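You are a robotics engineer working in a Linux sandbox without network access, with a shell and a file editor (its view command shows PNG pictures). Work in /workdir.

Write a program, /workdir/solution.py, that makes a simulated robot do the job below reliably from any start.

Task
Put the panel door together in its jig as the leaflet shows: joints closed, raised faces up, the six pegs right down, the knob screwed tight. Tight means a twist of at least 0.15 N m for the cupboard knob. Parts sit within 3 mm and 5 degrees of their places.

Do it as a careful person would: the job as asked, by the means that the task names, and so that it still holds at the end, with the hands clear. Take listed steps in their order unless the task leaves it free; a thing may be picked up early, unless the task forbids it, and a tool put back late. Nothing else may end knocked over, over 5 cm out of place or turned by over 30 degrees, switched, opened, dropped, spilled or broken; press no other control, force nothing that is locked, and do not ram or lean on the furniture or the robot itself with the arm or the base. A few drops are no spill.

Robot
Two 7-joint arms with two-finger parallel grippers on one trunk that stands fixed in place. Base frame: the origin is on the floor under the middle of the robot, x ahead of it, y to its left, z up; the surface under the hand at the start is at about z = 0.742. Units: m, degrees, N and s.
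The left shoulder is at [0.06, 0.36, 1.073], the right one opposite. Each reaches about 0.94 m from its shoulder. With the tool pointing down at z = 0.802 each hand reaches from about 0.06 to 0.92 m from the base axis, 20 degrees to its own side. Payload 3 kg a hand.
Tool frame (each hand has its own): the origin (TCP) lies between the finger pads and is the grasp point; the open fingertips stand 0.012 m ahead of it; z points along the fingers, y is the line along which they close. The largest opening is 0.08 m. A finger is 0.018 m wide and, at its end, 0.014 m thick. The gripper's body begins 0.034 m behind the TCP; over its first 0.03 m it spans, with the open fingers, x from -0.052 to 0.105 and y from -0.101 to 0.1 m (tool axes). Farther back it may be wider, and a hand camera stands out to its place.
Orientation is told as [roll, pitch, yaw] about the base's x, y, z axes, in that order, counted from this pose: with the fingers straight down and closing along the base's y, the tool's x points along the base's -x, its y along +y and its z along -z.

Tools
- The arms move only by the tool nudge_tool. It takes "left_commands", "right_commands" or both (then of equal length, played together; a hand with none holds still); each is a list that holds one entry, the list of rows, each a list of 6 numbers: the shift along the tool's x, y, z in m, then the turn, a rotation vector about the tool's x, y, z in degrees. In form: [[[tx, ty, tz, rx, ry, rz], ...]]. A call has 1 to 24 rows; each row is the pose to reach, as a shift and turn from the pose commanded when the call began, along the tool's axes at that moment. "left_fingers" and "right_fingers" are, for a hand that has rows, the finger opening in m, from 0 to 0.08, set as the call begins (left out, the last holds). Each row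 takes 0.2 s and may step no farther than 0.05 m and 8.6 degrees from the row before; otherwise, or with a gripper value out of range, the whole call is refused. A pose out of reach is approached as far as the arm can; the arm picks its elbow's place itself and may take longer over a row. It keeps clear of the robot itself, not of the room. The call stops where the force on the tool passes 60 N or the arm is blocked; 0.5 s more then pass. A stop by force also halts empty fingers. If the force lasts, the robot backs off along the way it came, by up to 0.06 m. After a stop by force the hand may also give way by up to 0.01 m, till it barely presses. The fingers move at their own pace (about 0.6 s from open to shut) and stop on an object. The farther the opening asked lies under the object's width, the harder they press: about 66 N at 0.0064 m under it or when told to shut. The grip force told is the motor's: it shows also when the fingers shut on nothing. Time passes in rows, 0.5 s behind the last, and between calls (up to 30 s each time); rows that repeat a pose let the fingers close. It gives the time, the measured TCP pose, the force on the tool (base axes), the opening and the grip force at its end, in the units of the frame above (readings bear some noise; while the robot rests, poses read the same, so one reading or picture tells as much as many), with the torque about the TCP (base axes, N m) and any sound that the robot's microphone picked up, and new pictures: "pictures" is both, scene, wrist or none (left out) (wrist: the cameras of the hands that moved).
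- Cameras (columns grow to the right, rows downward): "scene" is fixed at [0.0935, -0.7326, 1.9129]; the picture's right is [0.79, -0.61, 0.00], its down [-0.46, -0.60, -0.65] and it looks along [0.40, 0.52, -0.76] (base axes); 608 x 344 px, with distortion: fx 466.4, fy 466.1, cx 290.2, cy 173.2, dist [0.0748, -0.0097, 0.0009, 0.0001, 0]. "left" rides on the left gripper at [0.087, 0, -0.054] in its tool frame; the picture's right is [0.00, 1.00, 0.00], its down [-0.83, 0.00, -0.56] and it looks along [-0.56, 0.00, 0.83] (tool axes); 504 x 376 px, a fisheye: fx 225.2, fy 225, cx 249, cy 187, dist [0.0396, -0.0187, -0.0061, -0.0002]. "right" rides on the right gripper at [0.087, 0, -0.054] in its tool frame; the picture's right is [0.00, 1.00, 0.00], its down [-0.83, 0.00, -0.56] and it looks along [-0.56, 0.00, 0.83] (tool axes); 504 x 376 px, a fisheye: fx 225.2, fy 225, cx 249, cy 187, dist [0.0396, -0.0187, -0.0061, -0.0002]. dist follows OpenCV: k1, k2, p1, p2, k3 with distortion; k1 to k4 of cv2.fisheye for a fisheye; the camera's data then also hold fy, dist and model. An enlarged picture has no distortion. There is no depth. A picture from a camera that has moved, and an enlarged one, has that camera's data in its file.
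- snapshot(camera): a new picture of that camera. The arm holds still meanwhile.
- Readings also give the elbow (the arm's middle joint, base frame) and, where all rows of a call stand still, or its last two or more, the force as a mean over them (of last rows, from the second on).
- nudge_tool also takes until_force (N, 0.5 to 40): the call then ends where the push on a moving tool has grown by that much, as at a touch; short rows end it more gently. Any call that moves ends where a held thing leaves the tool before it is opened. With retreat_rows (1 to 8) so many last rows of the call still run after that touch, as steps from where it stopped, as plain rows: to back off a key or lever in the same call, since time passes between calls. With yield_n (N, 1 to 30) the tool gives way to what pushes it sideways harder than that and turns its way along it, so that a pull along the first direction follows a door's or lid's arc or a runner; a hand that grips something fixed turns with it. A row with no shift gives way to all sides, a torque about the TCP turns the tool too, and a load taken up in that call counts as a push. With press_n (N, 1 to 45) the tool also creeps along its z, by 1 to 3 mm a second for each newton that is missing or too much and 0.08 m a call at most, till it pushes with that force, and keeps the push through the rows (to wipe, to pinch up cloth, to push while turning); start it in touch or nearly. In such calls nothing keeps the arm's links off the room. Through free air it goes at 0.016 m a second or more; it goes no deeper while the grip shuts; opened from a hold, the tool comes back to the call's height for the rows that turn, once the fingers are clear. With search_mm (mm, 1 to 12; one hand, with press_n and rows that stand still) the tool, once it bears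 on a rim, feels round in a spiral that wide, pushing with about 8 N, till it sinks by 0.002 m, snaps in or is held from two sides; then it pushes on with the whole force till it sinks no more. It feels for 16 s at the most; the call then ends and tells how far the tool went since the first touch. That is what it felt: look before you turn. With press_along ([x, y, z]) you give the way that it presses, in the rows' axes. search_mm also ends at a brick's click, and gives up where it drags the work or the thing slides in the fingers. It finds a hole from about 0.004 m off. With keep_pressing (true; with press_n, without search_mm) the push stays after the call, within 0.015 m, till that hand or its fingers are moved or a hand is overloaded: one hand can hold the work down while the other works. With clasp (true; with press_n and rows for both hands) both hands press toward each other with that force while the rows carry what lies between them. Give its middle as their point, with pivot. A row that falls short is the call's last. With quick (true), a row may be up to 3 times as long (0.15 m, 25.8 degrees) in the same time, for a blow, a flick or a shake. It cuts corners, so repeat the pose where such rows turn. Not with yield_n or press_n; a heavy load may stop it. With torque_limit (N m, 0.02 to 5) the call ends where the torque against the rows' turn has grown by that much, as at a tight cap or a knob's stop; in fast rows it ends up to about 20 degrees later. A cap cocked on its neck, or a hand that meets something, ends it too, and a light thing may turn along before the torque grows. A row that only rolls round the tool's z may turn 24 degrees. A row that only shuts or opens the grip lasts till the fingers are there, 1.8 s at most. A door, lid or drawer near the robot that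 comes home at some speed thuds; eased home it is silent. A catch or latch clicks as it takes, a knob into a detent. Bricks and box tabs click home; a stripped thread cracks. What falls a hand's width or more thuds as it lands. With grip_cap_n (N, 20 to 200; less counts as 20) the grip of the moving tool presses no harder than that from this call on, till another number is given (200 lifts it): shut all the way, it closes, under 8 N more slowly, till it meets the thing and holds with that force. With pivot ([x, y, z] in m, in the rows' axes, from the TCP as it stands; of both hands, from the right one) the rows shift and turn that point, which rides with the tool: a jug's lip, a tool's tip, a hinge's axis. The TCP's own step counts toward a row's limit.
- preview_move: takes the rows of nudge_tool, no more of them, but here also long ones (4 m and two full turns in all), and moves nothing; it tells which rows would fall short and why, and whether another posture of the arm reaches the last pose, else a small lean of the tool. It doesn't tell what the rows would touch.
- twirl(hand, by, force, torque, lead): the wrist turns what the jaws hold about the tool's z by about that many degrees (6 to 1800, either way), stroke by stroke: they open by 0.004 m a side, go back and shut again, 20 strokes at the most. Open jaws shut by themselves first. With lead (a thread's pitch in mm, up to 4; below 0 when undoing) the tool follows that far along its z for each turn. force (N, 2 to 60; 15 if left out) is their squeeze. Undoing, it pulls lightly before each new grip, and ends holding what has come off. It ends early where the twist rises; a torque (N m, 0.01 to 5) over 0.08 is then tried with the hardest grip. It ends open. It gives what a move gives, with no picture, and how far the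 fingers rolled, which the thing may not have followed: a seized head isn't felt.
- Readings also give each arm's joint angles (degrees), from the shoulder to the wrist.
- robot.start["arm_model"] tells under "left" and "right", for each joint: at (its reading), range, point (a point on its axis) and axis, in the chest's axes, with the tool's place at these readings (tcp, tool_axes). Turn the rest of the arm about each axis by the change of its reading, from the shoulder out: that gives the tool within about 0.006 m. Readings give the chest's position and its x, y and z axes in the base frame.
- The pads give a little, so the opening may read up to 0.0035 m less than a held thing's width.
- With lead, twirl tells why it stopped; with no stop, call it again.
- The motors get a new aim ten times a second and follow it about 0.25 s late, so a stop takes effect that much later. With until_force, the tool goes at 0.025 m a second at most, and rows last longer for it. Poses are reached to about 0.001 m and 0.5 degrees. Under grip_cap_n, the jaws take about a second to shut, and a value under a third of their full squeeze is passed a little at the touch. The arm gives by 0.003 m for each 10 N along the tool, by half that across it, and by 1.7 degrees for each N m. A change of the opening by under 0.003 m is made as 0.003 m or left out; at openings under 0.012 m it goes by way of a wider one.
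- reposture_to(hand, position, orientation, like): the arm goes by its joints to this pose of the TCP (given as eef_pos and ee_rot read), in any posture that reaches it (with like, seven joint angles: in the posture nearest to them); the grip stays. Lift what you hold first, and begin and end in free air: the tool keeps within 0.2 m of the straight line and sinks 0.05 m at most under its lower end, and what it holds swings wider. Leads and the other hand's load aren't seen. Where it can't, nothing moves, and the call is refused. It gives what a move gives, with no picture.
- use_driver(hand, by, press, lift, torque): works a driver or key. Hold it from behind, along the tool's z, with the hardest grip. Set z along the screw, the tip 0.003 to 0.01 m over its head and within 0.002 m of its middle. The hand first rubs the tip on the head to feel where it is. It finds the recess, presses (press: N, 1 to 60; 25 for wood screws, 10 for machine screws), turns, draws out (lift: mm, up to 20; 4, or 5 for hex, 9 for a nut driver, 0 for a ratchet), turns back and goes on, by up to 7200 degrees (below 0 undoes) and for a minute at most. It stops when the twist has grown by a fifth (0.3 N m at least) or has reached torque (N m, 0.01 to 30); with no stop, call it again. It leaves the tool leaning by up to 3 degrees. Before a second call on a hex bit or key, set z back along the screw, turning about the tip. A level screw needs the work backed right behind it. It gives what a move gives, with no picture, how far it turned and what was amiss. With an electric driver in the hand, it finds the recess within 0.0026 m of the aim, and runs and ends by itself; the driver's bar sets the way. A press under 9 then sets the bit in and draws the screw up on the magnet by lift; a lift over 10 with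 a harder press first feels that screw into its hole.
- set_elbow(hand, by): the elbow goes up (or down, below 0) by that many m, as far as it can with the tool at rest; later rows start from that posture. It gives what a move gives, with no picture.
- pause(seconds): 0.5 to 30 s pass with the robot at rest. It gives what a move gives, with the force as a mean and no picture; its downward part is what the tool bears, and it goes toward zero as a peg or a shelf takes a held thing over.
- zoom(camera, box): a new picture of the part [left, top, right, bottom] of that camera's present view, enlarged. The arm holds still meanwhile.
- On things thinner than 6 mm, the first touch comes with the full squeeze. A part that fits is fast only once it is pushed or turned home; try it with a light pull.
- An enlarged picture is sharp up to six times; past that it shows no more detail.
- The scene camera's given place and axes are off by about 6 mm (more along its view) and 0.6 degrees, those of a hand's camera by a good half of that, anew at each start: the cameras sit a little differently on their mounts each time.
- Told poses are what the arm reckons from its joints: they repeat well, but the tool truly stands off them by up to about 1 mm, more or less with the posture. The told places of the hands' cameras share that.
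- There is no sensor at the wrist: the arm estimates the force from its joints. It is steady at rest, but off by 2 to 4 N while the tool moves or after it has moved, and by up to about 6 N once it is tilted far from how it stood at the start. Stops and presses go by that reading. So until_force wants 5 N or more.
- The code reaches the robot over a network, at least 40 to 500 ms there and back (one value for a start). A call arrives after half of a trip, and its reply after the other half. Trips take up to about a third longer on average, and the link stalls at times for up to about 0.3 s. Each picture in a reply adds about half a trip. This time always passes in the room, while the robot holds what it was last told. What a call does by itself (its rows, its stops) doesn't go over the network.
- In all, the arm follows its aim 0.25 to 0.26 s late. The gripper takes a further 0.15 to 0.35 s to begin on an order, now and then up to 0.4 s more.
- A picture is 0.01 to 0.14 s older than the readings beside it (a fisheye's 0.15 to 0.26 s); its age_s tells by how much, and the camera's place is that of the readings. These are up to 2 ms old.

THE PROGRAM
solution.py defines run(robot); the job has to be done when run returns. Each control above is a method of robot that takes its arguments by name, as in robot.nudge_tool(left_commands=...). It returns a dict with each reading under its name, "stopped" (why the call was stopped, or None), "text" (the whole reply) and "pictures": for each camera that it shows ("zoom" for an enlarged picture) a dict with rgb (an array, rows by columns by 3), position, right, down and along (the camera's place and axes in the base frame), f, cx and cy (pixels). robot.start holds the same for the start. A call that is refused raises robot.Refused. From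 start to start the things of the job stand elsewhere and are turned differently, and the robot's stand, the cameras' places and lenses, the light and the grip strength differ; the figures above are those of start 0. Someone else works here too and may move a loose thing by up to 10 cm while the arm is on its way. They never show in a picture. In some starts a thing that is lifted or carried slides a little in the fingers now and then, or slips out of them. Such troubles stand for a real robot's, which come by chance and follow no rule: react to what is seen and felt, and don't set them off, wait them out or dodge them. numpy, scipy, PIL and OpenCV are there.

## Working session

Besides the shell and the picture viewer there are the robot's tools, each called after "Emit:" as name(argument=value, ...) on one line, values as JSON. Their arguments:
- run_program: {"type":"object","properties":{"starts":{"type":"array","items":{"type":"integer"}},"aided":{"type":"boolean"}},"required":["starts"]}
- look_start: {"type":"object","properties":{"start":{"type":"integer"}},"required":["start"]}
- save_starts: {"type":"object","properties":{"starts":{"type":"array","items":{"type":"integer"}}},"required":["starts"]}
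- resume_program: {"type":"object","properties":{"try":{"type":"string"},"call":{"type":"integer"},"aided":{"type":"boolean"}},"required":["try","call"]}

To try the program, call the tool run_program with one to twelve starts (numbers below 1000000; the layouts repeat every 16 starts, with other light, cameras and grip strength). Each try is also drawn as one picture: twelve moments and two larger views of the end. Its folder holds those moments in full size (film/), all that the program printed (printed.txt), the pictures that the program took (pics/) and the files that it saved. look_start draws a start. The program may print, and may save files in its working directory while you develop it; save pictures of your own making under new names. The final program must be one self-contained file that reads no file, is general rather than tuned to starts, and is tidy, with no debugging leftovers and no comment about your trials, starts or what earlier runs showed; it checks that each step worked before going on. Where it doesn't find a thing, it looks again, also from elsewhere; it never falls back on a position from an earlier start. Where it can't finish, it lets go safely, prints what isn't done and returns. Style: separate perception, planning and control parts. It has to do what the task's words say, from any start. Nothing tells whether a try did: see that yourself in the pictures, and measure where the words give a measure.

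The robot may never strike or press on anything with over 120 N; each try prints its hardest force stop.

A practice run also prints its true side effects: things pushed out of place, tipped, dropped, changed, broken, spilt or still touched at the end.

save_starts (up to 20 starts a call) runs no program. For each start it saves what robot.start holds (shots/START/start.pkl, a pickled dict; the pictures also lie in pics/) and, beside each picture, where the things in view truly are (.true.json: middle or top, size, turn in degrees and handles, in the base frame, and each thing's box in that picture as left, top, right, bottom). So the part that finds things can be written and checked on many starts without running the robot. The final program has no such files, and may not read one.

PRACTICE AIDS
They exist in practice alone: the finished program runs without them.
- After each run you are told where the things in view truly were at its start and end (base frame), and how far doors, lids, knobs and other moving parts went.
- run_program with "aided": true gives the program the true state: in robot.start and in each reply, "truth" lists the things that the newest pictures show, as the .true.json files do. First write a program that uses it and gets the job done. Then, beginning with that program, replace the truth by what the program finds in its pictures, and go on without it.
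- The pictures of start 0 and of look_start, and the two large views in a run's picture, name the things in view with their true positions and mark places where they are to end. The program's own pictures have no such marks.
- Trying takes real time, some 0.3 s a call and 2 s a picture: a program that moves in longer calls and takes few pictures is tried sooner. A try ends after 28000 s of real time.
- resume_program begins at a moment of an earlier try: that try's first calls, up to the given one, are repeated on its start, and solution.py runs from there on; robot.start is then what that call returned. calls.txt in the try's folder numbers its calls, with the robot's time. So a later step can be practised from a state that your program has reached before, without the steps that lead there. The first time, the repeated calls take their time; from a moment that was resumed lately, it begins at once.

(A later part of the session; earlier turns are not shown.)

Emit:
run_program(starts=[176,177,178,179,180,181,182,183,184,185,186,187])

```text
start 176: the program ran to its end; ended at 1129 s after 609 calls; force stops 0; side effects: none; picture: runs/050_start176/film.png
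truly, at the start (base frame, m): knob stile middle [0.475, 0.079, 0.769], turned -91.0 degrees; end rail middle [0.653, 0.515, 0.764], turned 83.0 degrees; lock rail middle [0.577, 0.168, 0.764], turned -38.0 degrees; end rail middle [0.54, 0.334, 0.764], turned -116.0 degrees; short raised panel middle [0.718, -0.153, 0.763], turned -91.0 degrees; short raised panel middle [0.59, -0.12, 0.763], turned -47.0 degrees; short muntin middle [0.491, -0.264, 0.764], turned 150.0 degrees; long raised panel middle [0.753, -0.291, 0.763], turned 25.0 degrees; long raised panel middle [0.626, -0.285, 0.763], turned -91.0 degrees; long muntin middle [0.599, -0.021, 0.764], turned 167.0 degrees; drawbore peg middle [0.705, 0.421, 0.776], turned -91.0 degrees; drawbore peg middle [0.704, 0.379, 0.776], turned -91.0 degrees; drawbore peg middle [0.703, 0.302, 0.774], turned -112.0 degrees; drawbore peg middle [0.772, 0.495, 0.774], turned 20.0 degrees; drawbore peg middle [0.746, 0.378, 0.776], turned -91.0 degrees; drawbore peg middle [0.77, 0.32, 0.774], turned 125.0 degrees
truly, at the end (base frame, m): knob stile middle [0.597, 0.077, 0.769], turned -91.0 degrees; end rail middle [0.671, -0.055, 0.764], turned 89.0 degrees; lock rail middle [0.673, 0.095, 0.764], turned -91.0 degrees; end rail middle [0.675, 0.205, 0.764], turned -91.0 degrees; short raised panel middle [0.638, 0.153, 0.763], turned -90.0 degrees; short raised panel middle [0.71, 0.152, 0.763], turned -91.0 degrees; short muntin middle [0.674, 0.152, 0.764], turned 90.0 degrees; long raised panel middle [0.636, 0.018, 0.763], turned 89.0 degrees; long raised panel middle [0.708, 0.018, 0.763], turned -91.0 degrees; long muntin middle [0.672, 0.018, 0.764], turned -91.0 degrees; drawbore peg middle [0.599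, 0.096, 0.774], turned -80.0 degrees; drawbore peg middle [0.596, -0.054, 0.774], turned -79.0 degrees; drawbore peg middle [0.744, -0.055, 0.774], turned -114.0 degrees; drawbore peg middle [0.601, 0.206, 0.774], turned 32.0 degrees; drawbore peg middle [0.749, 0.204, 0.774], turned -102.0 degrees; drawbore peg middle [0.747, 0.094, 0.774], turned 120.0 degrees
The door is together.

start 177: the program ran to its end; ended at 1223 s after 558 calls; force stops 0; side effects: none; picture: runs/050_start177/film.png
truly, at the start (base frame, m): knob stile middle [0.535, 0.133, 0.76], turned -91.0 degrees; end rail middle [0.596, 0.512, 0.755], turned 36.0 degrees; lock rail middle [0.685, 0.191, 0.755], turned -23.0 degrees; end rail middle [0.63, 0.36, 0.755], turned 89.0 degrees; short raised panel middle [0.778, -0.099, 0.754], turned -91.0 degrees; short raised panel middle [0.688, -0.097, 0.754], turned -91.0 degrees; short muntin middle [0.567, -0.224, 0.755], turned 146.0 degrees; long raised panel middle [0.835, -0.241, 0.754], turned 139.0 degrees; long raised panel middle [0.686, -0.231, 0.754], turned -91.0 degrees; long muntin middle [0.668, 0.024, 0.755], turned 17.0 degrees; drawbore peg middle [0.764, 0.474, 0.767], turned -91.0 degrees; drawbore peg middle [0.764, 0.432, 0.767], turned -91.0 degrees; drawbore peg middle [0.715, 0.406, 0.765], turned -20.0 degrees; drawbore peg middle [0.806, 0.474, 0.767], turned -91.0 degrees; drawbore peg middle [0.806, 0.432, 0.767], turned -91.0 degrees; drawbore peg middle [0.805, 0.39, 0.767], turned -91.0 degrees
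truly, at the end (base frame, m): knob stile middle [0.656, 0.13, 0.76], turned -91.0 degrees; end rail middle [0.73, 0.0, 0.755], turned 89.0 degrees; lock rail middle [0.733, 0.149, 0.755], turned -91.0 degrees; end rail middle [0.734, 0.259, 0.755], turned -91.0 degrees; short raised panel middle [0.699, 0.207, 0.754], turned -91.0 degrees; short raised panel middle [0.77, 0.206, 0.754], turned -91.0 degrees; short muntin middle [0.734, 0.207, 0.755], turned 89.0 degrees; long raised panel middle [0.696, 0.073, 0.754], turned 89.0 degrees; long raised panel middle [0.768, 0.072, 0.754], turned -91.0 degrees; long muntin middle [0.732, 0.072, 0.755], turned 89.0 degrees; drawbore peg middle [0.658, 0.151, 0.765], turned -82.0 degrees; drawbore peg middle [0.656, 0.001, 0.765], turned -98.0 degrees; drawbore peg middle [0.806, 0.148, 0.765], turned -21.0 degrees; drawbore peg middle [0.66, 0.261, 0.765], turned -91.0 degrees; drawbore peg middle [0.808, 0.258, 0.765], turned -92.0 degrees; drawbore peg middle [0.804, -0.002, 0.765], turned -59.0 degrees
The door is together.

start 178: the program ran to its end; ended at 1172 s after 598 calls; force stops 0; side effects: none; picture: runs/050_start178/film.png
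truly, at the start (base frame, m): knob stile middle [0.523, 0.207, 0.77], turned -83.0 degrees; end rail middle [0.527, 0.658, 0.763], turned 58.0 degrees; lock rail middle [0.539, 0.504, 0.765], turned -90.0 degrees; end rail middle [0.635, 0.395, 0.765], turned 105.0 degrees; short raised panel middle [0.795, 0.009, 0.764], turned -83.0 degrees; short raised panel middle [0.69, 0.109, 0.764], turned 116.0 degrees; short muntin middle [0.647, 0.271, 0.765], turned -113.0 degrees; long raised panel middle [0.861, -0.081, 0.764], turned 21.0 degrees; long raised panel middle [0.721, -0.134, 0.764], turned -83.0 degrees; long muntin middle [0.694, -0.037, 0.765], turned -166.0 degrees; drawbore peg middle [0.706, 0.576, 0.777], turned -83.0 degrees; drawbore peg middle [0.71, 0.534, 0.777], turned -83.0 degrees; drawbore peg middle [0.74, 0.46, 0.775], turned -107.0 degrees; drawbore peg middle [0.737, 0.668, 0.775], turned 130.0 degrees; drawbore peg middle [0.752, 0.539, 0.777], turned -83.0 degrees; drawbore peg middle [0.757, 0.497, 0.777], turned -83.0 degrees
truly, at the end (base frame, m): knob stile middle [0.644, 0.221, 0.77], turned -83.0 degrees; end rail middle [0.735, 0.101, 0.765], turned 97.0 degrees; lock rail middle [0.717, 0.25, 0.765], turned -83.0 degrees; end rail middle [0.704, 0.359, 0.765], turned -83.0 degrees; short raised panel middle [0.746, 0.311, 0.764], turned -83.0 degrees; short raised panel middle [0.675, 0.302, 0.764], turned 96.0 degrees; short muntin middle [0.71, 0.307, 0.765], turned -83.0 degrees; long raised panel middle [0.69, 0.169, 0.764], turned 96.0 degrees; long raised panel middle [0.761, 0.177, 0.764], turned -83.0 degrees; long muntin middle [0.726, 0.174, 0.765], turned -84.0 degrees; drawbore peg middle [0.643, 0.241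, 0.775], turned -72.0 degrees; drawbore peg middle [0.661, 0.092, 0.775], turned -72.0 degrees; drawbore peg middle [0.808, 0.11, 0.775], turned -95.0 degrees; drawbore peg middle [0.631, 0.35, 0.775], turned 130.0 degrees; drawbore peg middle [0.778, 0.367, 0.775], turned -67.0 degrees; drawbore peg middle [0.79, 0.258, 0.775], turned -77.0 degrees
Setback: the knob stile did not go home.
The door is together.

start 179: the program ran to its end; ended at 1061 s after 571 calls; force stops 0; side effects: none; picture: runs/050_start179/film.png
truly, at the start (base frame, m): knob stile middle [0.564, 0.082, 0.766], turned -91.0 degrees; end rail middle [0.663, 0.407, 0.761], turned 67.0 degrees; lock rail middle [0.618, 0.292, 0.761], turned -85.0 degrees; end rail middle [0.736, 0.11, 0.761], turned 150.0 degrees; short raised panel middle [0.806, -0.151, 0.76], turned -91.0 degrees; short raised panel middle [0.665, -0.161, 0.76], turned 148.0 degrees; short muntin middle [0.75, -0.045, 0.761], turned 177.0 degrees; long raised panel middle [0.859, -0.351, 0.76], turned 130.0 degrees; long raised panel middle [0.714, -0.283, 0.76], turned -91.0 degrees; long muntin middle [0.572, -0.212, 0.761], turned -79.0 degrees; drawbore peg middle [0.769, 0.427, 0.771], turned 11.0 degrees; drawbore peg middle [0.794, 0.38, 0.773], turned -91.0 degrees; drawbore peg middle [0.793, 0.338, 0.773], turned -91.0 degrees; drawbore peg middle [0.816, 0.468, 0.771], turned -35.0 degrees; drawbore peg middle [0.871, 0.364, 0.771], turned 102.0 degrees; drawbore peg middle [0.835, 0.338, 0.773], turned -91.0 degrees
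truly, at the end (base frame, m): knob stile middle [0.686, 0.08, 0.766], turned -91.0 degrees; end rail middle [0.759, -0.052, 0.761], turned 89.0 degrees; lock rail middle [0.762, 0.098, 0.761], turned -91.0 degrees; end rail middle [0.764, 0.208, 0.761], turned -91.0 degrees; short raised panel middle [0.727, 0.157, 0.76], turned -91.0 degrees; short raised panel middle [0.798, 0.155, 0.76], turned 89.0 degrees; short muntin middle [0.762, 0.156, 0.761], turned -91.0 degrees; long raised panel middle [0.724, 0.023, 0.76], turned 89.0 degrees; long raised panel middle [0.795, 0.021, 0.76], turned -91.0 degrees; long muntin middle [0.759, 0.022, 0.761], turned -91.0 degrees; drawbore peg middle [0.688, 0.1, 0.771], turned 10.0 degrees; drawbore peg middle [0.684, -0.05, 0.771], turned -80.0 degrees; drawbore peg middle [0.835, 0.097, 0.771], turned -94.0 degrees; drawbore peg middle [0.69, 0.21, 0.771], turned -35.0 degrees; drawbore peg middle [0.838, 0.207, 0.771], turned 100.0 degrees; drawbore peg middle [0.832, -0.053, 0.771], turned -147.0 degrees
The door is together.

start 180: the program ran to its end; ended at 1033 s after 571 calls; force stops 0; side effects: none; picture: runs/050_start180/film.png
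truly, at the start (base frame, m): knob stile middle [0.405, 0.166, 0.768], turned -84.0 degrees; end rail middle [0.522, 0.603, 0.763], turned 76.0 degrees; lock rail middle [0.458, 0.402, 0.763], turned 98.0 degrees; end rail middle [0.53, 0.262, 0.763], turned 167.0 degrees; short raised panel middle [0.676, -0.034, 0.762], turned -84.0 degrees; short raised panel middle [0.609, -0.119, 0.762], turned -90.0 degrees; short muntin middle [0.491, 0.083, 0.763], turned 34.0 degrees; long raised panel middle [0.691, -0.167, 0.762], turned -84.0 degrees; long raised panel middle [0.605, -0.27, 0.76], turned -68.0 degrees; long muntin middle [0.445, -0.174, 0.763], turned -74.0 degrees; drawbore peg middle [0.59, 0.533, 0.775], turned -84.0 degrees; drawbore peg middle [0.594, 0.492, 0.775], turned -84.0 degrees; drawbore peg middle [0.595, 0.332, 0.773], turned 69.0 degrees; drawbore peg middle [0.631, 0.538, 0.775], turned -84.0 degrees; drawbore peg middle [0.636, 0.496, 0.775], turned -84.0 degrees; drawbore peg middle [0.65, 0.382, 0.773], turned -87.0 degrees
truly, at the end (base frame, m): knob stile middle [0.527, 0.179, 0.768], turned -84.0 degrees; end rail middle [0.616, 0.059, 0.763], turned 96.0 degrees; lock rail middle [0.6, 0.208, 0.763], turned 96.0 degrees; end rail middle [0.588, 0.317, 0.763], turned -84.0 degrees; short raised panel middle [0.629, 0.268, 0.762], turned -83.0 degrees; short raised panel middle [0.558, 0.261, 0.762], turned -84.0 degrees; short muntin middle [0.594, 0.264, 0.763], turned -83.0 degrees; long raised panel middle [0.644, 0.135, 0.762], turned -84.0 degrees; long raised panel middle [0.573, 0.127, 0.762], turned -84.0 degrees; long muntin middle [0.609, 0.131, 0.763], turned -84.0 degrees; drawbore peg middle [0.526, 0.199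, 0.773], turned -72.0 degrees; drawbore peg middle [0.542, 0.05, 0.773], turned -72.0 degrees; drawbore peg middle [0.673, 0.216, 0.773], turned 75.0 degrees; drawbore peg middle [0.514, 0.308, 0.773], turned -72.0 degrees; drawbore peg middle [0.661, 0.325, 0.773], turned -72.0 degrees; drawbore peg middle [0.689, 0.067, 0.773], turned -72.0 degrees
Setback: the knob stile did not go home.
The door is together.

start 181: the program ran to its end; ended at 1358 s after 621 calls; force stops 0; side effects: none; picture: runs/050_start181/film.png
truly, at the start (base frame, m): knob stile middle [0.463, 0.037, 0.764], turned -91.0 degrees; end rail middle [0.567, 0.45, 0.759], turned 86.0 degrees; lock rail middle [0.558, 0.336, 0.759], turned -91.0 degrees; end rail middle [0.542, 0.252, 0.759], turned -78.0 degrees; short raised panel middle [0.707, -0.193, 0.758], turned -91.0 degrees; short raised panel middle [0.607, -0.147, 0.758], turned 12.0 degrees; short muntin middle [0.616, 0.041, 0.759], turned -152.0 degrees; long raised panel middle [0.706, -0.327, 0.758], turned -91.0 degrees; long raised panel middle [0.633, -0.347, 0.758], turned -90.0 degrees; long muntin middle [0.501, -0.363, 0.759], turned 54.0 degrees; drawbore peg middle [0.657, 0.407, 0.769], turned 62.0 degrees; drawbore peg middle [0.69, 0.338, 0.771], turned -91.0 degrees; drawbore peg middle [0.687, 0.247, 0.769], turned -94.0 degrees; drawbore peg middle [0.72, 0.441, 0.769], turned -69.0 degrees; drawbore peg middle [0.732, 0.338, 0.771], turned -91.0 degrees; drawbore peg middle [0.731, 0.296, 0.771], turned -91.0 degrees
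truly, at the end (base frame, m): knob stile middle [0.585, 0.036, 0.764], turned -91.0 degrees; end rail middle [0.66, -0.095, 0.759], turned 89.0 degrees; lock rail middle [0.661, 0.055, 0.759], turned -91.0 degrees; end rail middle [0.663, 0.165, 0.759], turned -91.0 degrees; short raised panel middle [0.627, 0.112, 0.758], turned -90.0 degrees; short raised panel middle [0.698, 0.112, 0.758], turned 90.0 degrees; short muntin middle [0.662, 0.112, 0.759], turned 90.0 degrees; long raised panel middle [0.625, -0.022, 0.758], turned -91.0 degrees; long raised panel middle [0.696, -0.022, 0.758], turned -91.0 degrees; long muntin middle [0.661, -0.022, 0.759], turned 89.0 degrees; drawbore peg middle [0.587, 0.056, 0.769], turned 56.0 degrees; drawbore peg middle [0.586, -0.094, 0.769], turned -79.0 degrees; drawbore peg middle [0.733, -0.096, 0.769], turned -102.0 degrees; drawbore peg middle [0.588, 0.166, 0.769], turned -79.0 degrees; drawbore peg middle [0.736, 0.165, 0.769], turned -92.0 degrees; drawbore peg middle [0.735, 0.054, 0.769], turned -96.0 degrees
Setback: the end rail was not where it had been.
The door is together.

start 182: the program ran to its end; ended at 1128 s after 628 calls; force stops 0; side effects: none; picture: runs/050_start182/film.png
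truly, at the start (base frame, m): knob stile middle [0.385, 0.073, 0.758], turned 95.0 degrees; end rail middle [0.478, 0.559, 0.753], turned -83.0 degrees; lock rail middle [0.476, 0.483, 0.753], turned 88.0 degrees; end rail middle [0.429, 0.366, 0.753], turned -91.0 degrees; short raised panel middle [0.643, -0.092, 0.752], turned -87.0 degrees; short raised panel middle [0.542, -0.099, 0.752], turned -114.0 degrees; short muntin middle [0.521, 0.039, 0.753], turned 80.0 degrees; long raised panel middle [0.698, -0.212, 0.752], turned 23.0 degrees; long raised panel middle [0.543, -0.279, 0.752], turned -107.0 degrees; long muntin middle [0.424, -0.238, 0.753], turned -87.0 degrees; drawbore peg middle [0.593, 0.479, 0.765], turned -87.0 degrees; drawbore peg middle [0.595, 0.437, 0.765], turned -87.0 degrees; drawbore peg middle [0.578, 0.372, 0.763], turned -91.0 degrees; drawbore peg middle [0.61, 0.596, 0.736], turned -153.0 degrees; drawbore peg middle [0.637, 0.439, 0.765], turned -87.0 degrees; drawbore peg middle [0.639, 0.397, 0.765], turned -87.0 degrees
truly, at the end (base frame, m): knob stile middle [0.507, 0.131, 0.758], turned -87.0 degrees; end rail middle [0.588, 0.004, 0.753], turned 93.0 degrees; lock rail middle [0.582, 0.154, 0.753], turned 92.0 degrees; end rail middle [0.576, 0.264, 0.753], turned -88.0 degrees; short raised panel middle [0.543, 0.21, 0.752], turned -88.0 degrees; short raised panel middle [0.615, 0.213, 0.752], turned -88.0 degrees; short muntin middle [0.579, 0.212, 0.753], turned 92.0 degrees; long raised panel middle [0.549, 0.077, 0.752], turned 92.0 degrees; long raised panel middle [0.62, 0.079, 0.752], turned -88.0 degrees; long muntin middle [0.585, 0.078, 0.753], turned -88.0 degrees; drawbore peg middle [0.507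, 0.151, 0.763], turned -76.0 degrees; drawbore peg middle [0.514, 0.002, 0.763], turned -76.0 degrees; drawbore peg middle [0.662, 0.007, 0.763], turned -99.0 degrees; drawbore peg middle [0.502, 0.261, 0.763], turned 36.0 degrees; drawbore peg middle [0.65, 0.267, 0.763], turned -76.0 degrees; drawbore peg middle [0.655, 0.157, 0.763], turned -86.0 degrees
Setback: the short panel slipped out of the fingers.
The door is together.

start 183: the program ran to its end; ended at 1151 s after 594 calls; force stops 0; side effects: none; picture: runs/050_start183/film.png
truly, at the start (base frame, m): knob stile middle [0.513, -0.029, 0.76], turned -76.0 degrees; end rail middle [0.748, 0.428, 0.755], turned 60.0 degrees; lock rail middle [0.56, 0.307, 0.755], turned -91.0 degrees; end rail middle [0.559, 0.235, 0.755], turned 89.0 degrees; short raised panel middle [0.708, -0.223, 0.754], turned -91.0 degrees; short raised panel middle [0.618, -0.222, 0.754], turned -91.0 degrees; short muntin middle [0.648, 0.031, 0.755], turned -100.0 degrees; long raised panel middle [0.761, -0.364, 0.754], turned -78.0 degrees; long raised panel middle [0.629, -0.4, 0.754], turned 91.0 degrees; long muntin middle [0.479, -0.407, 0.755], turned -33.0 degrees; drawbore peg middle [0.692, 0.35, 0.767], turned -91.0 degrees; drawbore peg middle [0.692, 0.308, 0.767], turned -91.0 degrees; drawbore peg middle [0.646, 0.168, 0.765], turned 123.0 degrees; drawbore peg middle [0.734, 0.349, 0.767], turned -91.0 degrees; drawbore peg middle [0.734, 0.307, 0.767], turned -91.0 degrees; drawbore peg middle [0.756, 0.225, 0.765], turned -12.0 degrees
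truly, at the end (base frame, m): knob stile middle [0.585, 0.006, 0.76], turned -91.0 degrees; end rail middle [0.659, -0.125, 0.755], turned 89.0 degrees; lock rail middle [0.661, 0.025, 0.755], turned -91.0 degrees; end rail middle [0.663, 0.134, 0.755], turned -91.0 degrees; short raised panel middle [0.627, 0.082, 0.754], turned -90.0 degrees; short raised panel middle [0.698, 0.081, 0.754], turned -90.0 degrees; short muntin middle [0.662, 0.081, 0.755], turned -91.0 degrees; long raised panel middle [0.625, -0.052, 0.754], turned -91.0 degrees; long raised panel middle [0.697, -0.053, 0.754], turned 89.0 degrees; long muntin middle [0.661, -0.053, 0.755], turned -91.0 degrees; drawbore peg middle [0.587, 0.026, 0.765], turned -79.0 degrees; drawbore peg middle [0.585, -0.124, 0.765], turned -79.0 degrees; drawbore peg middle [0.735, 0.024, 0.765], turned 122.0 degrees; drawbore peg middle [0.589, 0.136, 0.765], turned -87.0 degrees; drawbore peg middle [0.737, 0.134, 0.765], turned -94.0 degrees; drawbore peg middle [0.733, -0.126, 0.765], turned -34.0 degrees
Setback: the fingers did not close on the short muntin.
The door is together.

start 184: the program ran to its end; ended at 1158 s after 648 calls; force stops 0; side effects: none; picture: runs/050_start184/film.png
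truly, at the start (base frame, m): knob stile middle [0.508, 0.058, 0.773], turned -96.0 degrees; end rail middle [0.463, 0.498, 0.768], turned -25.0 degrees; lock rail middle [0.53, 0.374, 0.768], turned -87.0 degrees; end rail middle [0.641, 0.164, 0.768], turned 24.0 degrees; short raised panel middle [0.709, -0.146, 0.767], turned -87.0 degrees; short raised panel middle [0.614, -0.172, 0.767], turned -176.0 degrees; short muntin middle [0.616, 0.021, 0.768], turned 31.0 degrees; long raised panel middle [0.719, -0.303, 0.767], turned 100.0 degrees; long raised panel middle [0.635, -0.36, 0.767], turned -92.0 degrees; long muntin middle [0.498, -0.324, 0.768], turned 123.0 degrees; drawbore peg middle [0.66, 0.425, 0.78], turned -87.0 degrees; drawbore peg middle [0.662, 0.383, 0.78], turned -87.0 degrees; drawbore peg middle [0.664, 0.341, 0.78], turned -87.0 degrees; drawbore peg middle [0.693, 0.518, 0.778], turned 37.0 degrees; drawbore peg middle [0.704, 0.385, 0.78], turned -87.0 degrees; drawbore peg middle [0.706, 0.343, 0.78], turned -87.0 degrees
truly, at the end (base frame, m): knob stile middle [0.573, 0.075, 0.773], turned -87.0 degrees; end rail middle [0.655, -0.051, 0.768], turned 93.0 degrees; lock rail middle [0.648, 0.099, 0.768], turned -87.0 degrees; end rail middle [0.643, 0.209, 0.768], turned -87.0 degrees; short raised panel middle [0.61, 0.154, 0.767], turned -87.0 degrees; short raised panel middle [0.681, 0.157, 0.767], turned -87.0 degrees; short muntin middle [0.645, 0.156, 0.768], turned -87.0 degrees; long raised panel middle [0.687, 0.023, 0.767], turned 92.0 degrees; long raised panel middle [0.615, 0.02, 0.767], turned -87.0 degrees; long muntin middle [0.651, 0.022, 0.768], turned 92.0 degrees; drawbore peg middle [0.574, 0.095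, 0.778], turned -76.0 degrees; drawbore peg middle [0.581, -0.055, 0.778], turned -76.0 degrees; drawbore peg middle [0.722, 0.102, 0.778], turned -84.0 degrees; drawbore peg middle [0.569, 0.205, 0.778], turned 36.0 degrees; drawbore peg middle [0.717, 0.213, 0.778], turned -76.0 degrees; drawbore peg middle [0.729, -0.048, 0.778], turned -76.0 degrees
Setback: the end rail slipped out of the fingers.
Setback: the long muntin slipped out of the fingers.
The door is together.

start 185: the program ran to its end; ended at 1040 s after 553 calls; force stops 0; side effects: none; picture: runs/050_start185/film.png
truly, at the start (base frame, m): knob stile middle [0.535, -0.022, 0.768], turned 136.0 degrees; end rail middle [0.539, 0.391, 0.763], turned 80.0 degrees; lock rail middle [0.531, 0.278, 0.763], turned -91.0 degrees; end rail middle [0.572, 0.171, 0.763], turned 110.0 degrees; short raised panel middle [0.68, -0.252, 0.762], turned -91.0 degrees; short raised panel middle [0.59, -0.251, 0.762], turned -91.0 degrees; short muntin middle [0.469, -0.321, 0.763], turned -7.0 degrees; long raised panel middle [0.738, -0.427, 0.762], turned 48.0 degrees; long raised panel middle [0.588, -0.385, 0.762], turned -91.0 degrees; long muntin middle [0.447, -0.464, 0.762], turned -132.0 degrees; drawbore peg middle [0.657, 0.363, 0.773], turned 81.0 degrees; drawbore peg middle [0.663, 0.28, 0.775], turned -91.0 degrees; drawbore peg middle [0.663, 0.238, 0.775], turned -91.0 degrees; drawbore peg middle [0.725, 0.38, 0.773], turned 37.0 degrees; drawbore peg middle [0.705, 0.279, 0.775], turned -91.0 degrees; drawbore peg middle [0.705, 0.237, 0.775], turned -91.0 degrees
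truly, at the end (base frame, m): knob stile middle [0.557, -0.022, 0.768], turned -91.0 degrees; end rail middle [0.631, -0.153, 0.763], turned 89.0 degrees; lock rail middle [0.633, -0.003, 0.763], turned -91.0 degrees; end rail middle [0.635, 0.107, 0.763], turned -91.0 degrees; short raised panel middle [0.599, 0.054, 0.762], turned -91.0 degrees; short raised panel middle [0.67, 0.053, 0.762], turned -91.0 degrees; short muntin middle [0.634, 0.054, 0.763], turned 89.0 degrees; long raised panel middle [0.596, -0.08, 0.762], turned 89.0 degrees; long raised panel middle [0.667, -0.081, 0.762], turned -91.0 degrees; long muntin middle [0.632, -0.08, 0.763], turned -91.0 degrees; drawbore peg middle [0.559, -0.002, 0.773], turned 78.0 degrees; drawbore peg middle [0.557, -0.152, 0.773], turned -102.0 degrees; drawbore peg middle [0.707, -0.004, 0.773], turned -102.0 degrees; drawbore peg middle [0.56, 0.108, 0.773], turned 33.0 degrees; drawbore peg middle [0.708, 0.106, 0.773], turned -95.0 degrees; drawbore peg middle [0.705, -0.154, 0.773], turned -102.0 degrees
The door is together.

start 186: the program ran to its end; ended at 1165 s after 584 calls; force stops 0; side effects: none; picture: runs/050_start186/film.png
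truly, at the start (base frame, m): knob stile middle [0.483, 0.051, 0.761], turned -91.0 degrees; end rail middle [0.675, 0.486, 0.756], turned 67.0 degrees; lock rail middle [0.561, 0.294, 0.756], turned -97.0 degrees; end rail middle [0.566, 0.149, 0.756], turned -167.0 degrees; short raised panel middle [0.726, -0.181, 0.755], turned -91.0 degrees; short raised panel middle [0.647, -0.186, 0.755], turned 79.0 degrees; short muntin middle [0.556, -0.139, 0.756], turned 86.0 degrees; long raised panel middle [0.769, -0.386, 0.755], turned -121.0 degrees; long raised panel middle [0.634, -0.313, 0.755], turned -91.0 degrees; long muntin middle [0.47, -0.348, 0.756], turned 75.0 degrees; drawbore peg middle [0.713, 0.393, 0.768], turned -91.0 degrees; drawbore peg middle [0.712, 0.351, 0.768], turned -91.0 degrees; drawbore peg middle [0.701, 0.272, 0.766], turned -112.0 degrees; drawbore peg middle [0.785, 0.385, 0.766], turned 51.0 degrees; drawbore peg middle [0.754, 0.35, 0.768], turned -91.0 degrees; drawbore peg middle [0.753, 0.308, 0.768], turned -91.0 degrees
truly, at the end (base frame, m): knob stile middle [0.605, 0.051, 0.761], turned -91.0 degrees; end rail middle [0.678, -0.081, 0.756], turned 89.0 degrees; lock rail middle [0.681, 0.069, 0.756], turned -91.0 degrees; end rail middle [0.683, 0.179, 0.756], turned -91.0 degrees; short raised panel middle [0.645, 0.127, 0.755], turned -91.0 degrees; short raised panel middle [0.716, 0.125, 0.755], turned 89.0 degrees; short muntin middle [0.681, 0.126, 0.756], turned 89.0 degrees; long raised panel middle [0.643, -0.007, 0.755], turned -91.0 degrees; long raised panel middle [0.714, -0.009, 0.755], turned -91.0 degrees; long muntin middle [0.679, -0.008, 0.756], turned 89.0 degrees; drawbore peg middle [0.607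, 0.071, 0.766], turned -80.0 degrees; drawbore peg middle [0.604, -0.079, 0.766], turned -102.0 degrees; drawbore peg middle [0.752, -0.083, 0.766], turned -102.0 degrees; drawbore peg middle [0.608, 0.181, 0.766], turned 55.0 degrees; drawbore peg middle [0.756, 0.177, 0.766], turned -102.0 degrees; drawbore peg middle [0.754, 0.067, 0.766], turned -102.0 degrees
Setback: the fingers met something behind the short panel.
The door is together.

start 187: the program ran to its end; ended at 1106 s after 605 calls; force stops 0; side effects: none; picture: runs/050_start187/film.png
truly, at the start (base frame, m): knob stile middle [0.494, 0.107, 0.761], turned -96.0 degrees; end rail middle [0.576, 0.475, 0.756], turned 159.0 degrees; lock rail middle [0.775, 0.516, 0.756], turned -95.0 degrees; end rail middle [0.62, 0.243, 0.756], turned -155.0 degrees; short raised panel middle [0.714, -0.146, 0.755], turned -96.0 degrees; short raised panel middle [0.628, -0.055, 0.755], turned 26.0 degrees; short muntin middle [0.615, 0.04, 0.756], turned 5.0 degrees; long raised panel middle [0.763, -0.243, 0.755], turned 175.0 degrees; long raised panel middle [0.61, -0.27, 0.755], turned -96.0 degrees; long muntin middle [0.504, -0.194, 0.756], turned 171.0 degrees; drawbore peg middle [0.754, 0.426, 0.768], turned -96.0 degrees; drawbore peg middle [0.749, 0.384, 0.768], turned -96.0 degrees; drawbore peg middle [0.717, 0.239, 0.766], turned 91.0 degrees; drawbore peg middle [0.796, 0.421, 0.768], turned -96.0 degrees; drawbore peg middle [0.791, 0.38, 0.768], turned -96.0 degrees; drawbore peg middle [0.786, 0.338, 0.768], turned -96.0 degrees
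truly, at the end (base frame, m): knob stile middle [0.615, 0.094, 0.761], turned -96.0 degrees; end rail middle [0.676, -0.044, 0.756], turned 84.0 degrees; lock rail middle [0.693, 0.105, 0.756], turned -96.0 degrees; end rail middle [0.705, 0.215, 0.756], turned -96.0 degrees; short raised panel middle [0.663, 0.165, 0.755], turned -96.0 degrees; short raised panel middle [0.734, 0.158, 0.755], turned 84.0 degrees; short muntin middle [0.698, 0.162, 0.756], turned 84.0 degrees; long raised panel middle [0.649, 0.032, 0.755], turned -96.0 degrees; long raised panel middle [0.719, 0.025, 0.755], turned -96.0 degrees; long muntin middle [0.684, 0.029, 0.756], turned 84.0 degrees; drawbore peg middle [0.619, 0.113, 0.766], turned -107.0 degrees; drawbore peg middle [0.602, -0.036, 0.766], turned -107.0 degrees; drawbore peg middle [0.766, 0.098, 0.766], turned 85.0 degrees; drawbore peg middle [0.631, 0.223, 0.766], turned -108.0 degrees; drawbore peg middle [0.778, 0.207, 0.766], turned -108.0 degrees; drawbore peg middle [0.749, -0.052, 0.767], turned -107.0 degrees
Setback: the fingers met something beside the long panel.
The door is together.
```

```bash
cd /workdir && cat ends.py && python ends.py 050 -1 && ls runs/050_start176 runs/050_start176/film
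```

```text
import glob,sys
from PIL import Image,ImageDraw
run=sys.argv[1]; k=int(sys.argv[2]); ds=sorted(glob.glob(f'runs/{run}_*'))
S=390; W=Image.new('RGB',(4*S,S*((len(ds)+3)//4)))
for i,d in enumerate(ds):
    f=sorted(glob.glob(d+'/pics/*zoom*.png')+glob.glob(d+'/pics/*zoom*.jpg'))[k]
    im=Image.open(f).convert('RGB').rotate(180).resize((S,S),Image.LANCZOS); ImageDraw.Draw(im).text((4,4),d[9:]+' '+f.split('/')[-1],fill=(255,255,0))
    W.paste(im,(S*(i%4),S*(i//4)))
W.save('pics/ends.png')
runs/050_start176:
calls.txt
film
film.png
pics
printed.txt
solution.py

runs/050_start176/film:
00_0s.png
01_41s.png
02_68s.png
03_109s.png
04_189s.png
05_263s.png
06_327s.png
07_453s.png
08_626s.png
09_815s.png
10_931s.png
11_1129s.png
```

View /workdir/pics/ends.png

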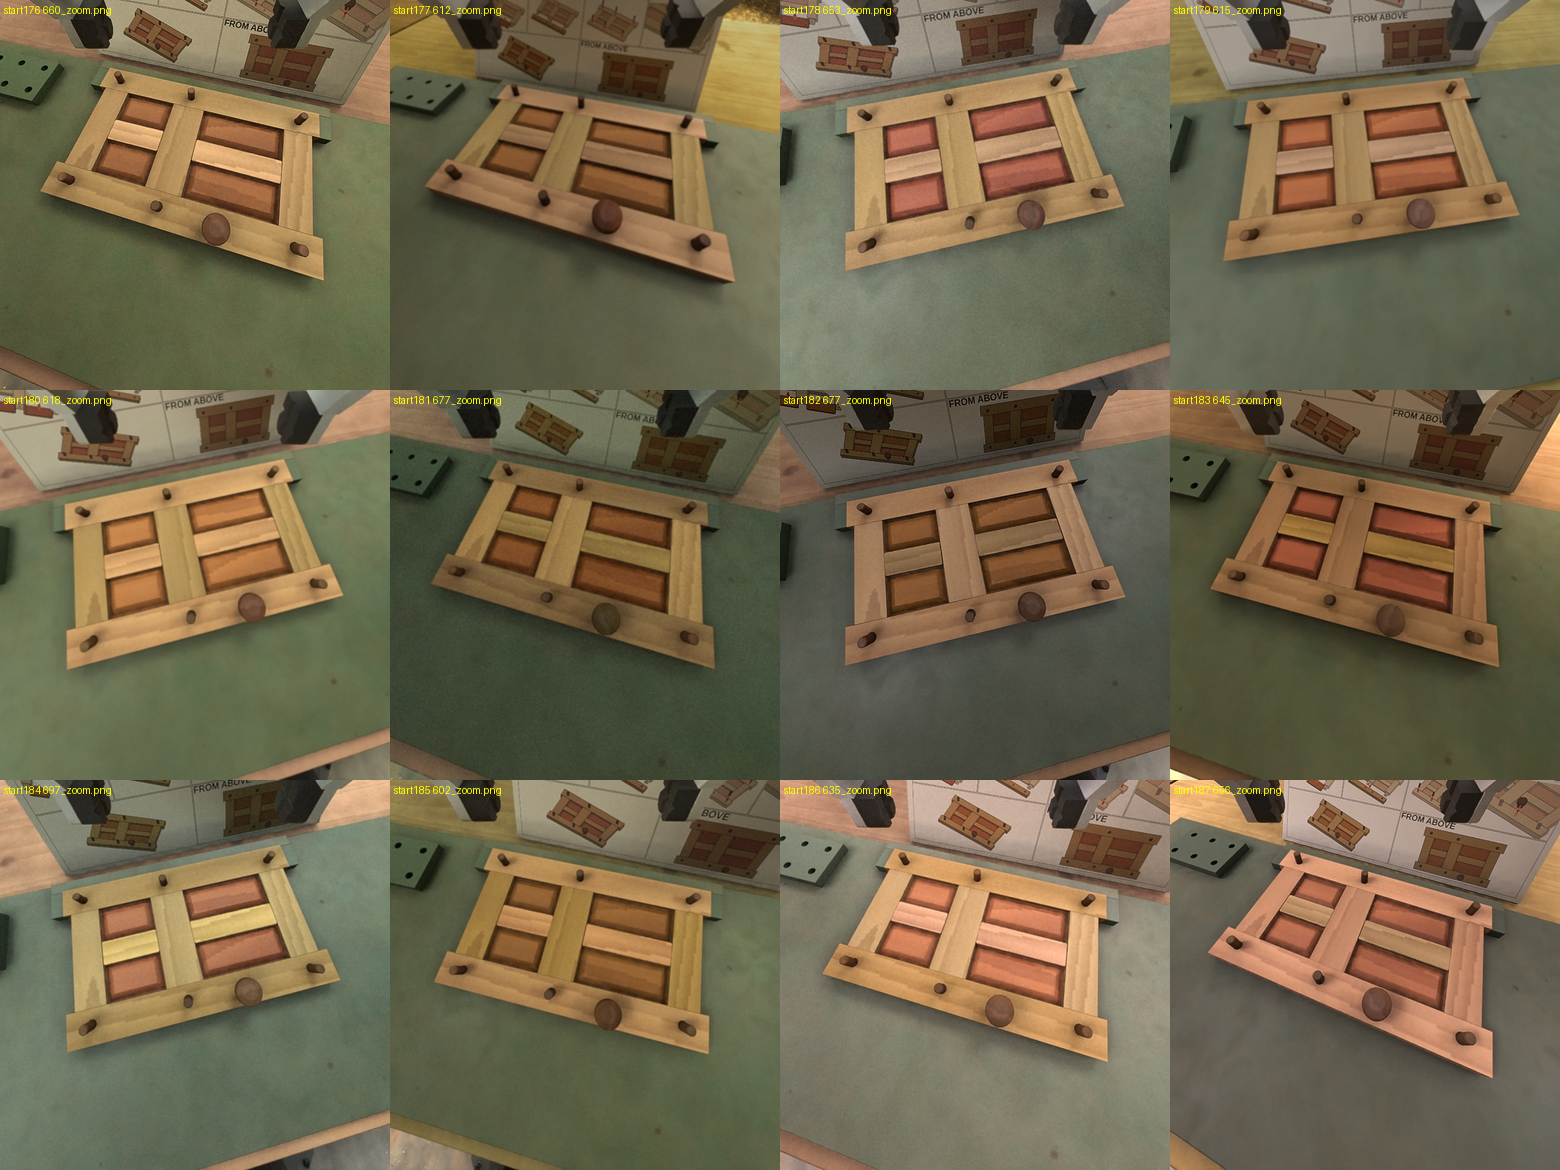

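```bash
cd /workdir && grep -n "def screw" -A22 solution.py; for d in runs/050_start17[6-8]; do grep -i twirl $d/calls.txt | tail -2 | cut -c1-260; done; sed -n '/def square_up/,$p' solution.py
```

```text
1730:    def screw(self, pitch, torque):
1731-        """Gives what is between the fingers a clockwise turn, and takes the opened hand back the way it came.
1732-
1733-        Tells whether the twist rose to that torque.
1734-        """
1735-        start, wrist = self.aim, self.joints[6]
1736-        tight = "torque asked" in self.use(self.robot.twirl, by=360, lead=pitch / MM, torque=torque)
1737-        rolled = (self.joints[6] - wrist) * self.reach.sign
1738-        rolled += wrapped(heading(self.aim[:3, 1]) - heading(start[:3, 1]) - rolled)
1739-        angles = np.linspace(rolled, 0, int(abs(rolled) / 7) + 2)
1740-        self.follow([turned_about(start, start[:3, 3], UP * angle * DEG) for angle in angles], self.opening + 6 * MM)
1741-        self.raise_elbow()
1742-        return tight
1743-
1744-    def press_down(self, force):
1745-        self.nudge([self.aim] * 6, press_n=force, press_along=self.downward)
1746-
1747-    def drag(self, force, shift):
1748-        """Presses down, and keeps that up while moving by the shift."""
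1749-        poses = [shifted(self.aim, shift * max(part, 0)) for part in np.linspace(-0.4, 1, 24)]
1750-        self.nudge(poses, press_n=force, press_along=self.downward)
1751-
1752-    def search_down(self, force, width):
579 1045.9 s twirl
583 1088.9 s twirl
534 1146.2 s twirl
538 1189.5 s twirl
567 1086.8 s twirl
572 1126.1 s twirl
    def square_up(self):
        """Pegs and knob loosen and rack the door a little: pushes it square, shut and back against the fence."""
        stile = self.bench.fitted[STILE_PLACE]
        _, rack = self.measure_door()
        if abs(rack) > 0.9 * MM:
            self.push(stile, -np.sign(rack) * self.jig.leftward, abs(rack), 0.0, 0.5 * MM)
        self.push_shut(pusher_opening(KNOB_STILE))
        self.squarings += 1
        gap, rack = self.measure_door()
        self.square = max(gap, abs(rack)) < gap_allowed(self.squarings)
        if not self.square:
            raise Setback("the door does not sit shut and square in its jig")


def persist(action, done, recover):
    """Repeats the action till it is done, recovering from setbacks."""
    setbacks, pending = [], None
    for _ in range(MOST_ACTIONS):
        try:
            if pending:
                recover(pending)
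                pending = None
            action()
        except Setback as setback:
            print(f"Setback: {setback}.")
            pending = setback
            setbacks.append(setback)
        if done():
            return
        if len(setbacks) == MOST_SETBACKS:
            break
    raise Unfinished(setbacks[-1] if setbacks else "no headway is being made")


def assemble(hands):
    scout = Scout(hands)
    persist(scout.take_stock, lambda: hands.bench and hands.bench.loose, lambda setback: hands.withdraw())
    handler = Handler(hands, scout)
    fitter = Fitter(handler)
    try:
        for count in range(len(PLACES)):
            persist(fitter.advance, lambda: len(hands.bench.fitted) > count, handler.recover)
        persist(fitter.square_up, lambda: fitter.square, handler.recover)
    finally:
        if hands.arm.load:
            hands.withdraw()
            handler.put_back()


def run(robot):
    hands = Hands(robot)
    try:
        assemble(hands)
        print("The door is together.")
    except (Unfinished, Setback) as reason:
        left = Counter(place.shape.name for place in PLACES if not hands.bench or place not in hands.bench.fitted)
        print(f"Stopped because {reason}. Parts not fitted:", ", ".join(f"{n} x {name}" for name, n in left.items()) or "none")
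    try:
        hands.withdraw()
        hands.rest(hands.arm)
    except Setback as reason:
        print(f"The hands may not be clear: {reason}.")
```

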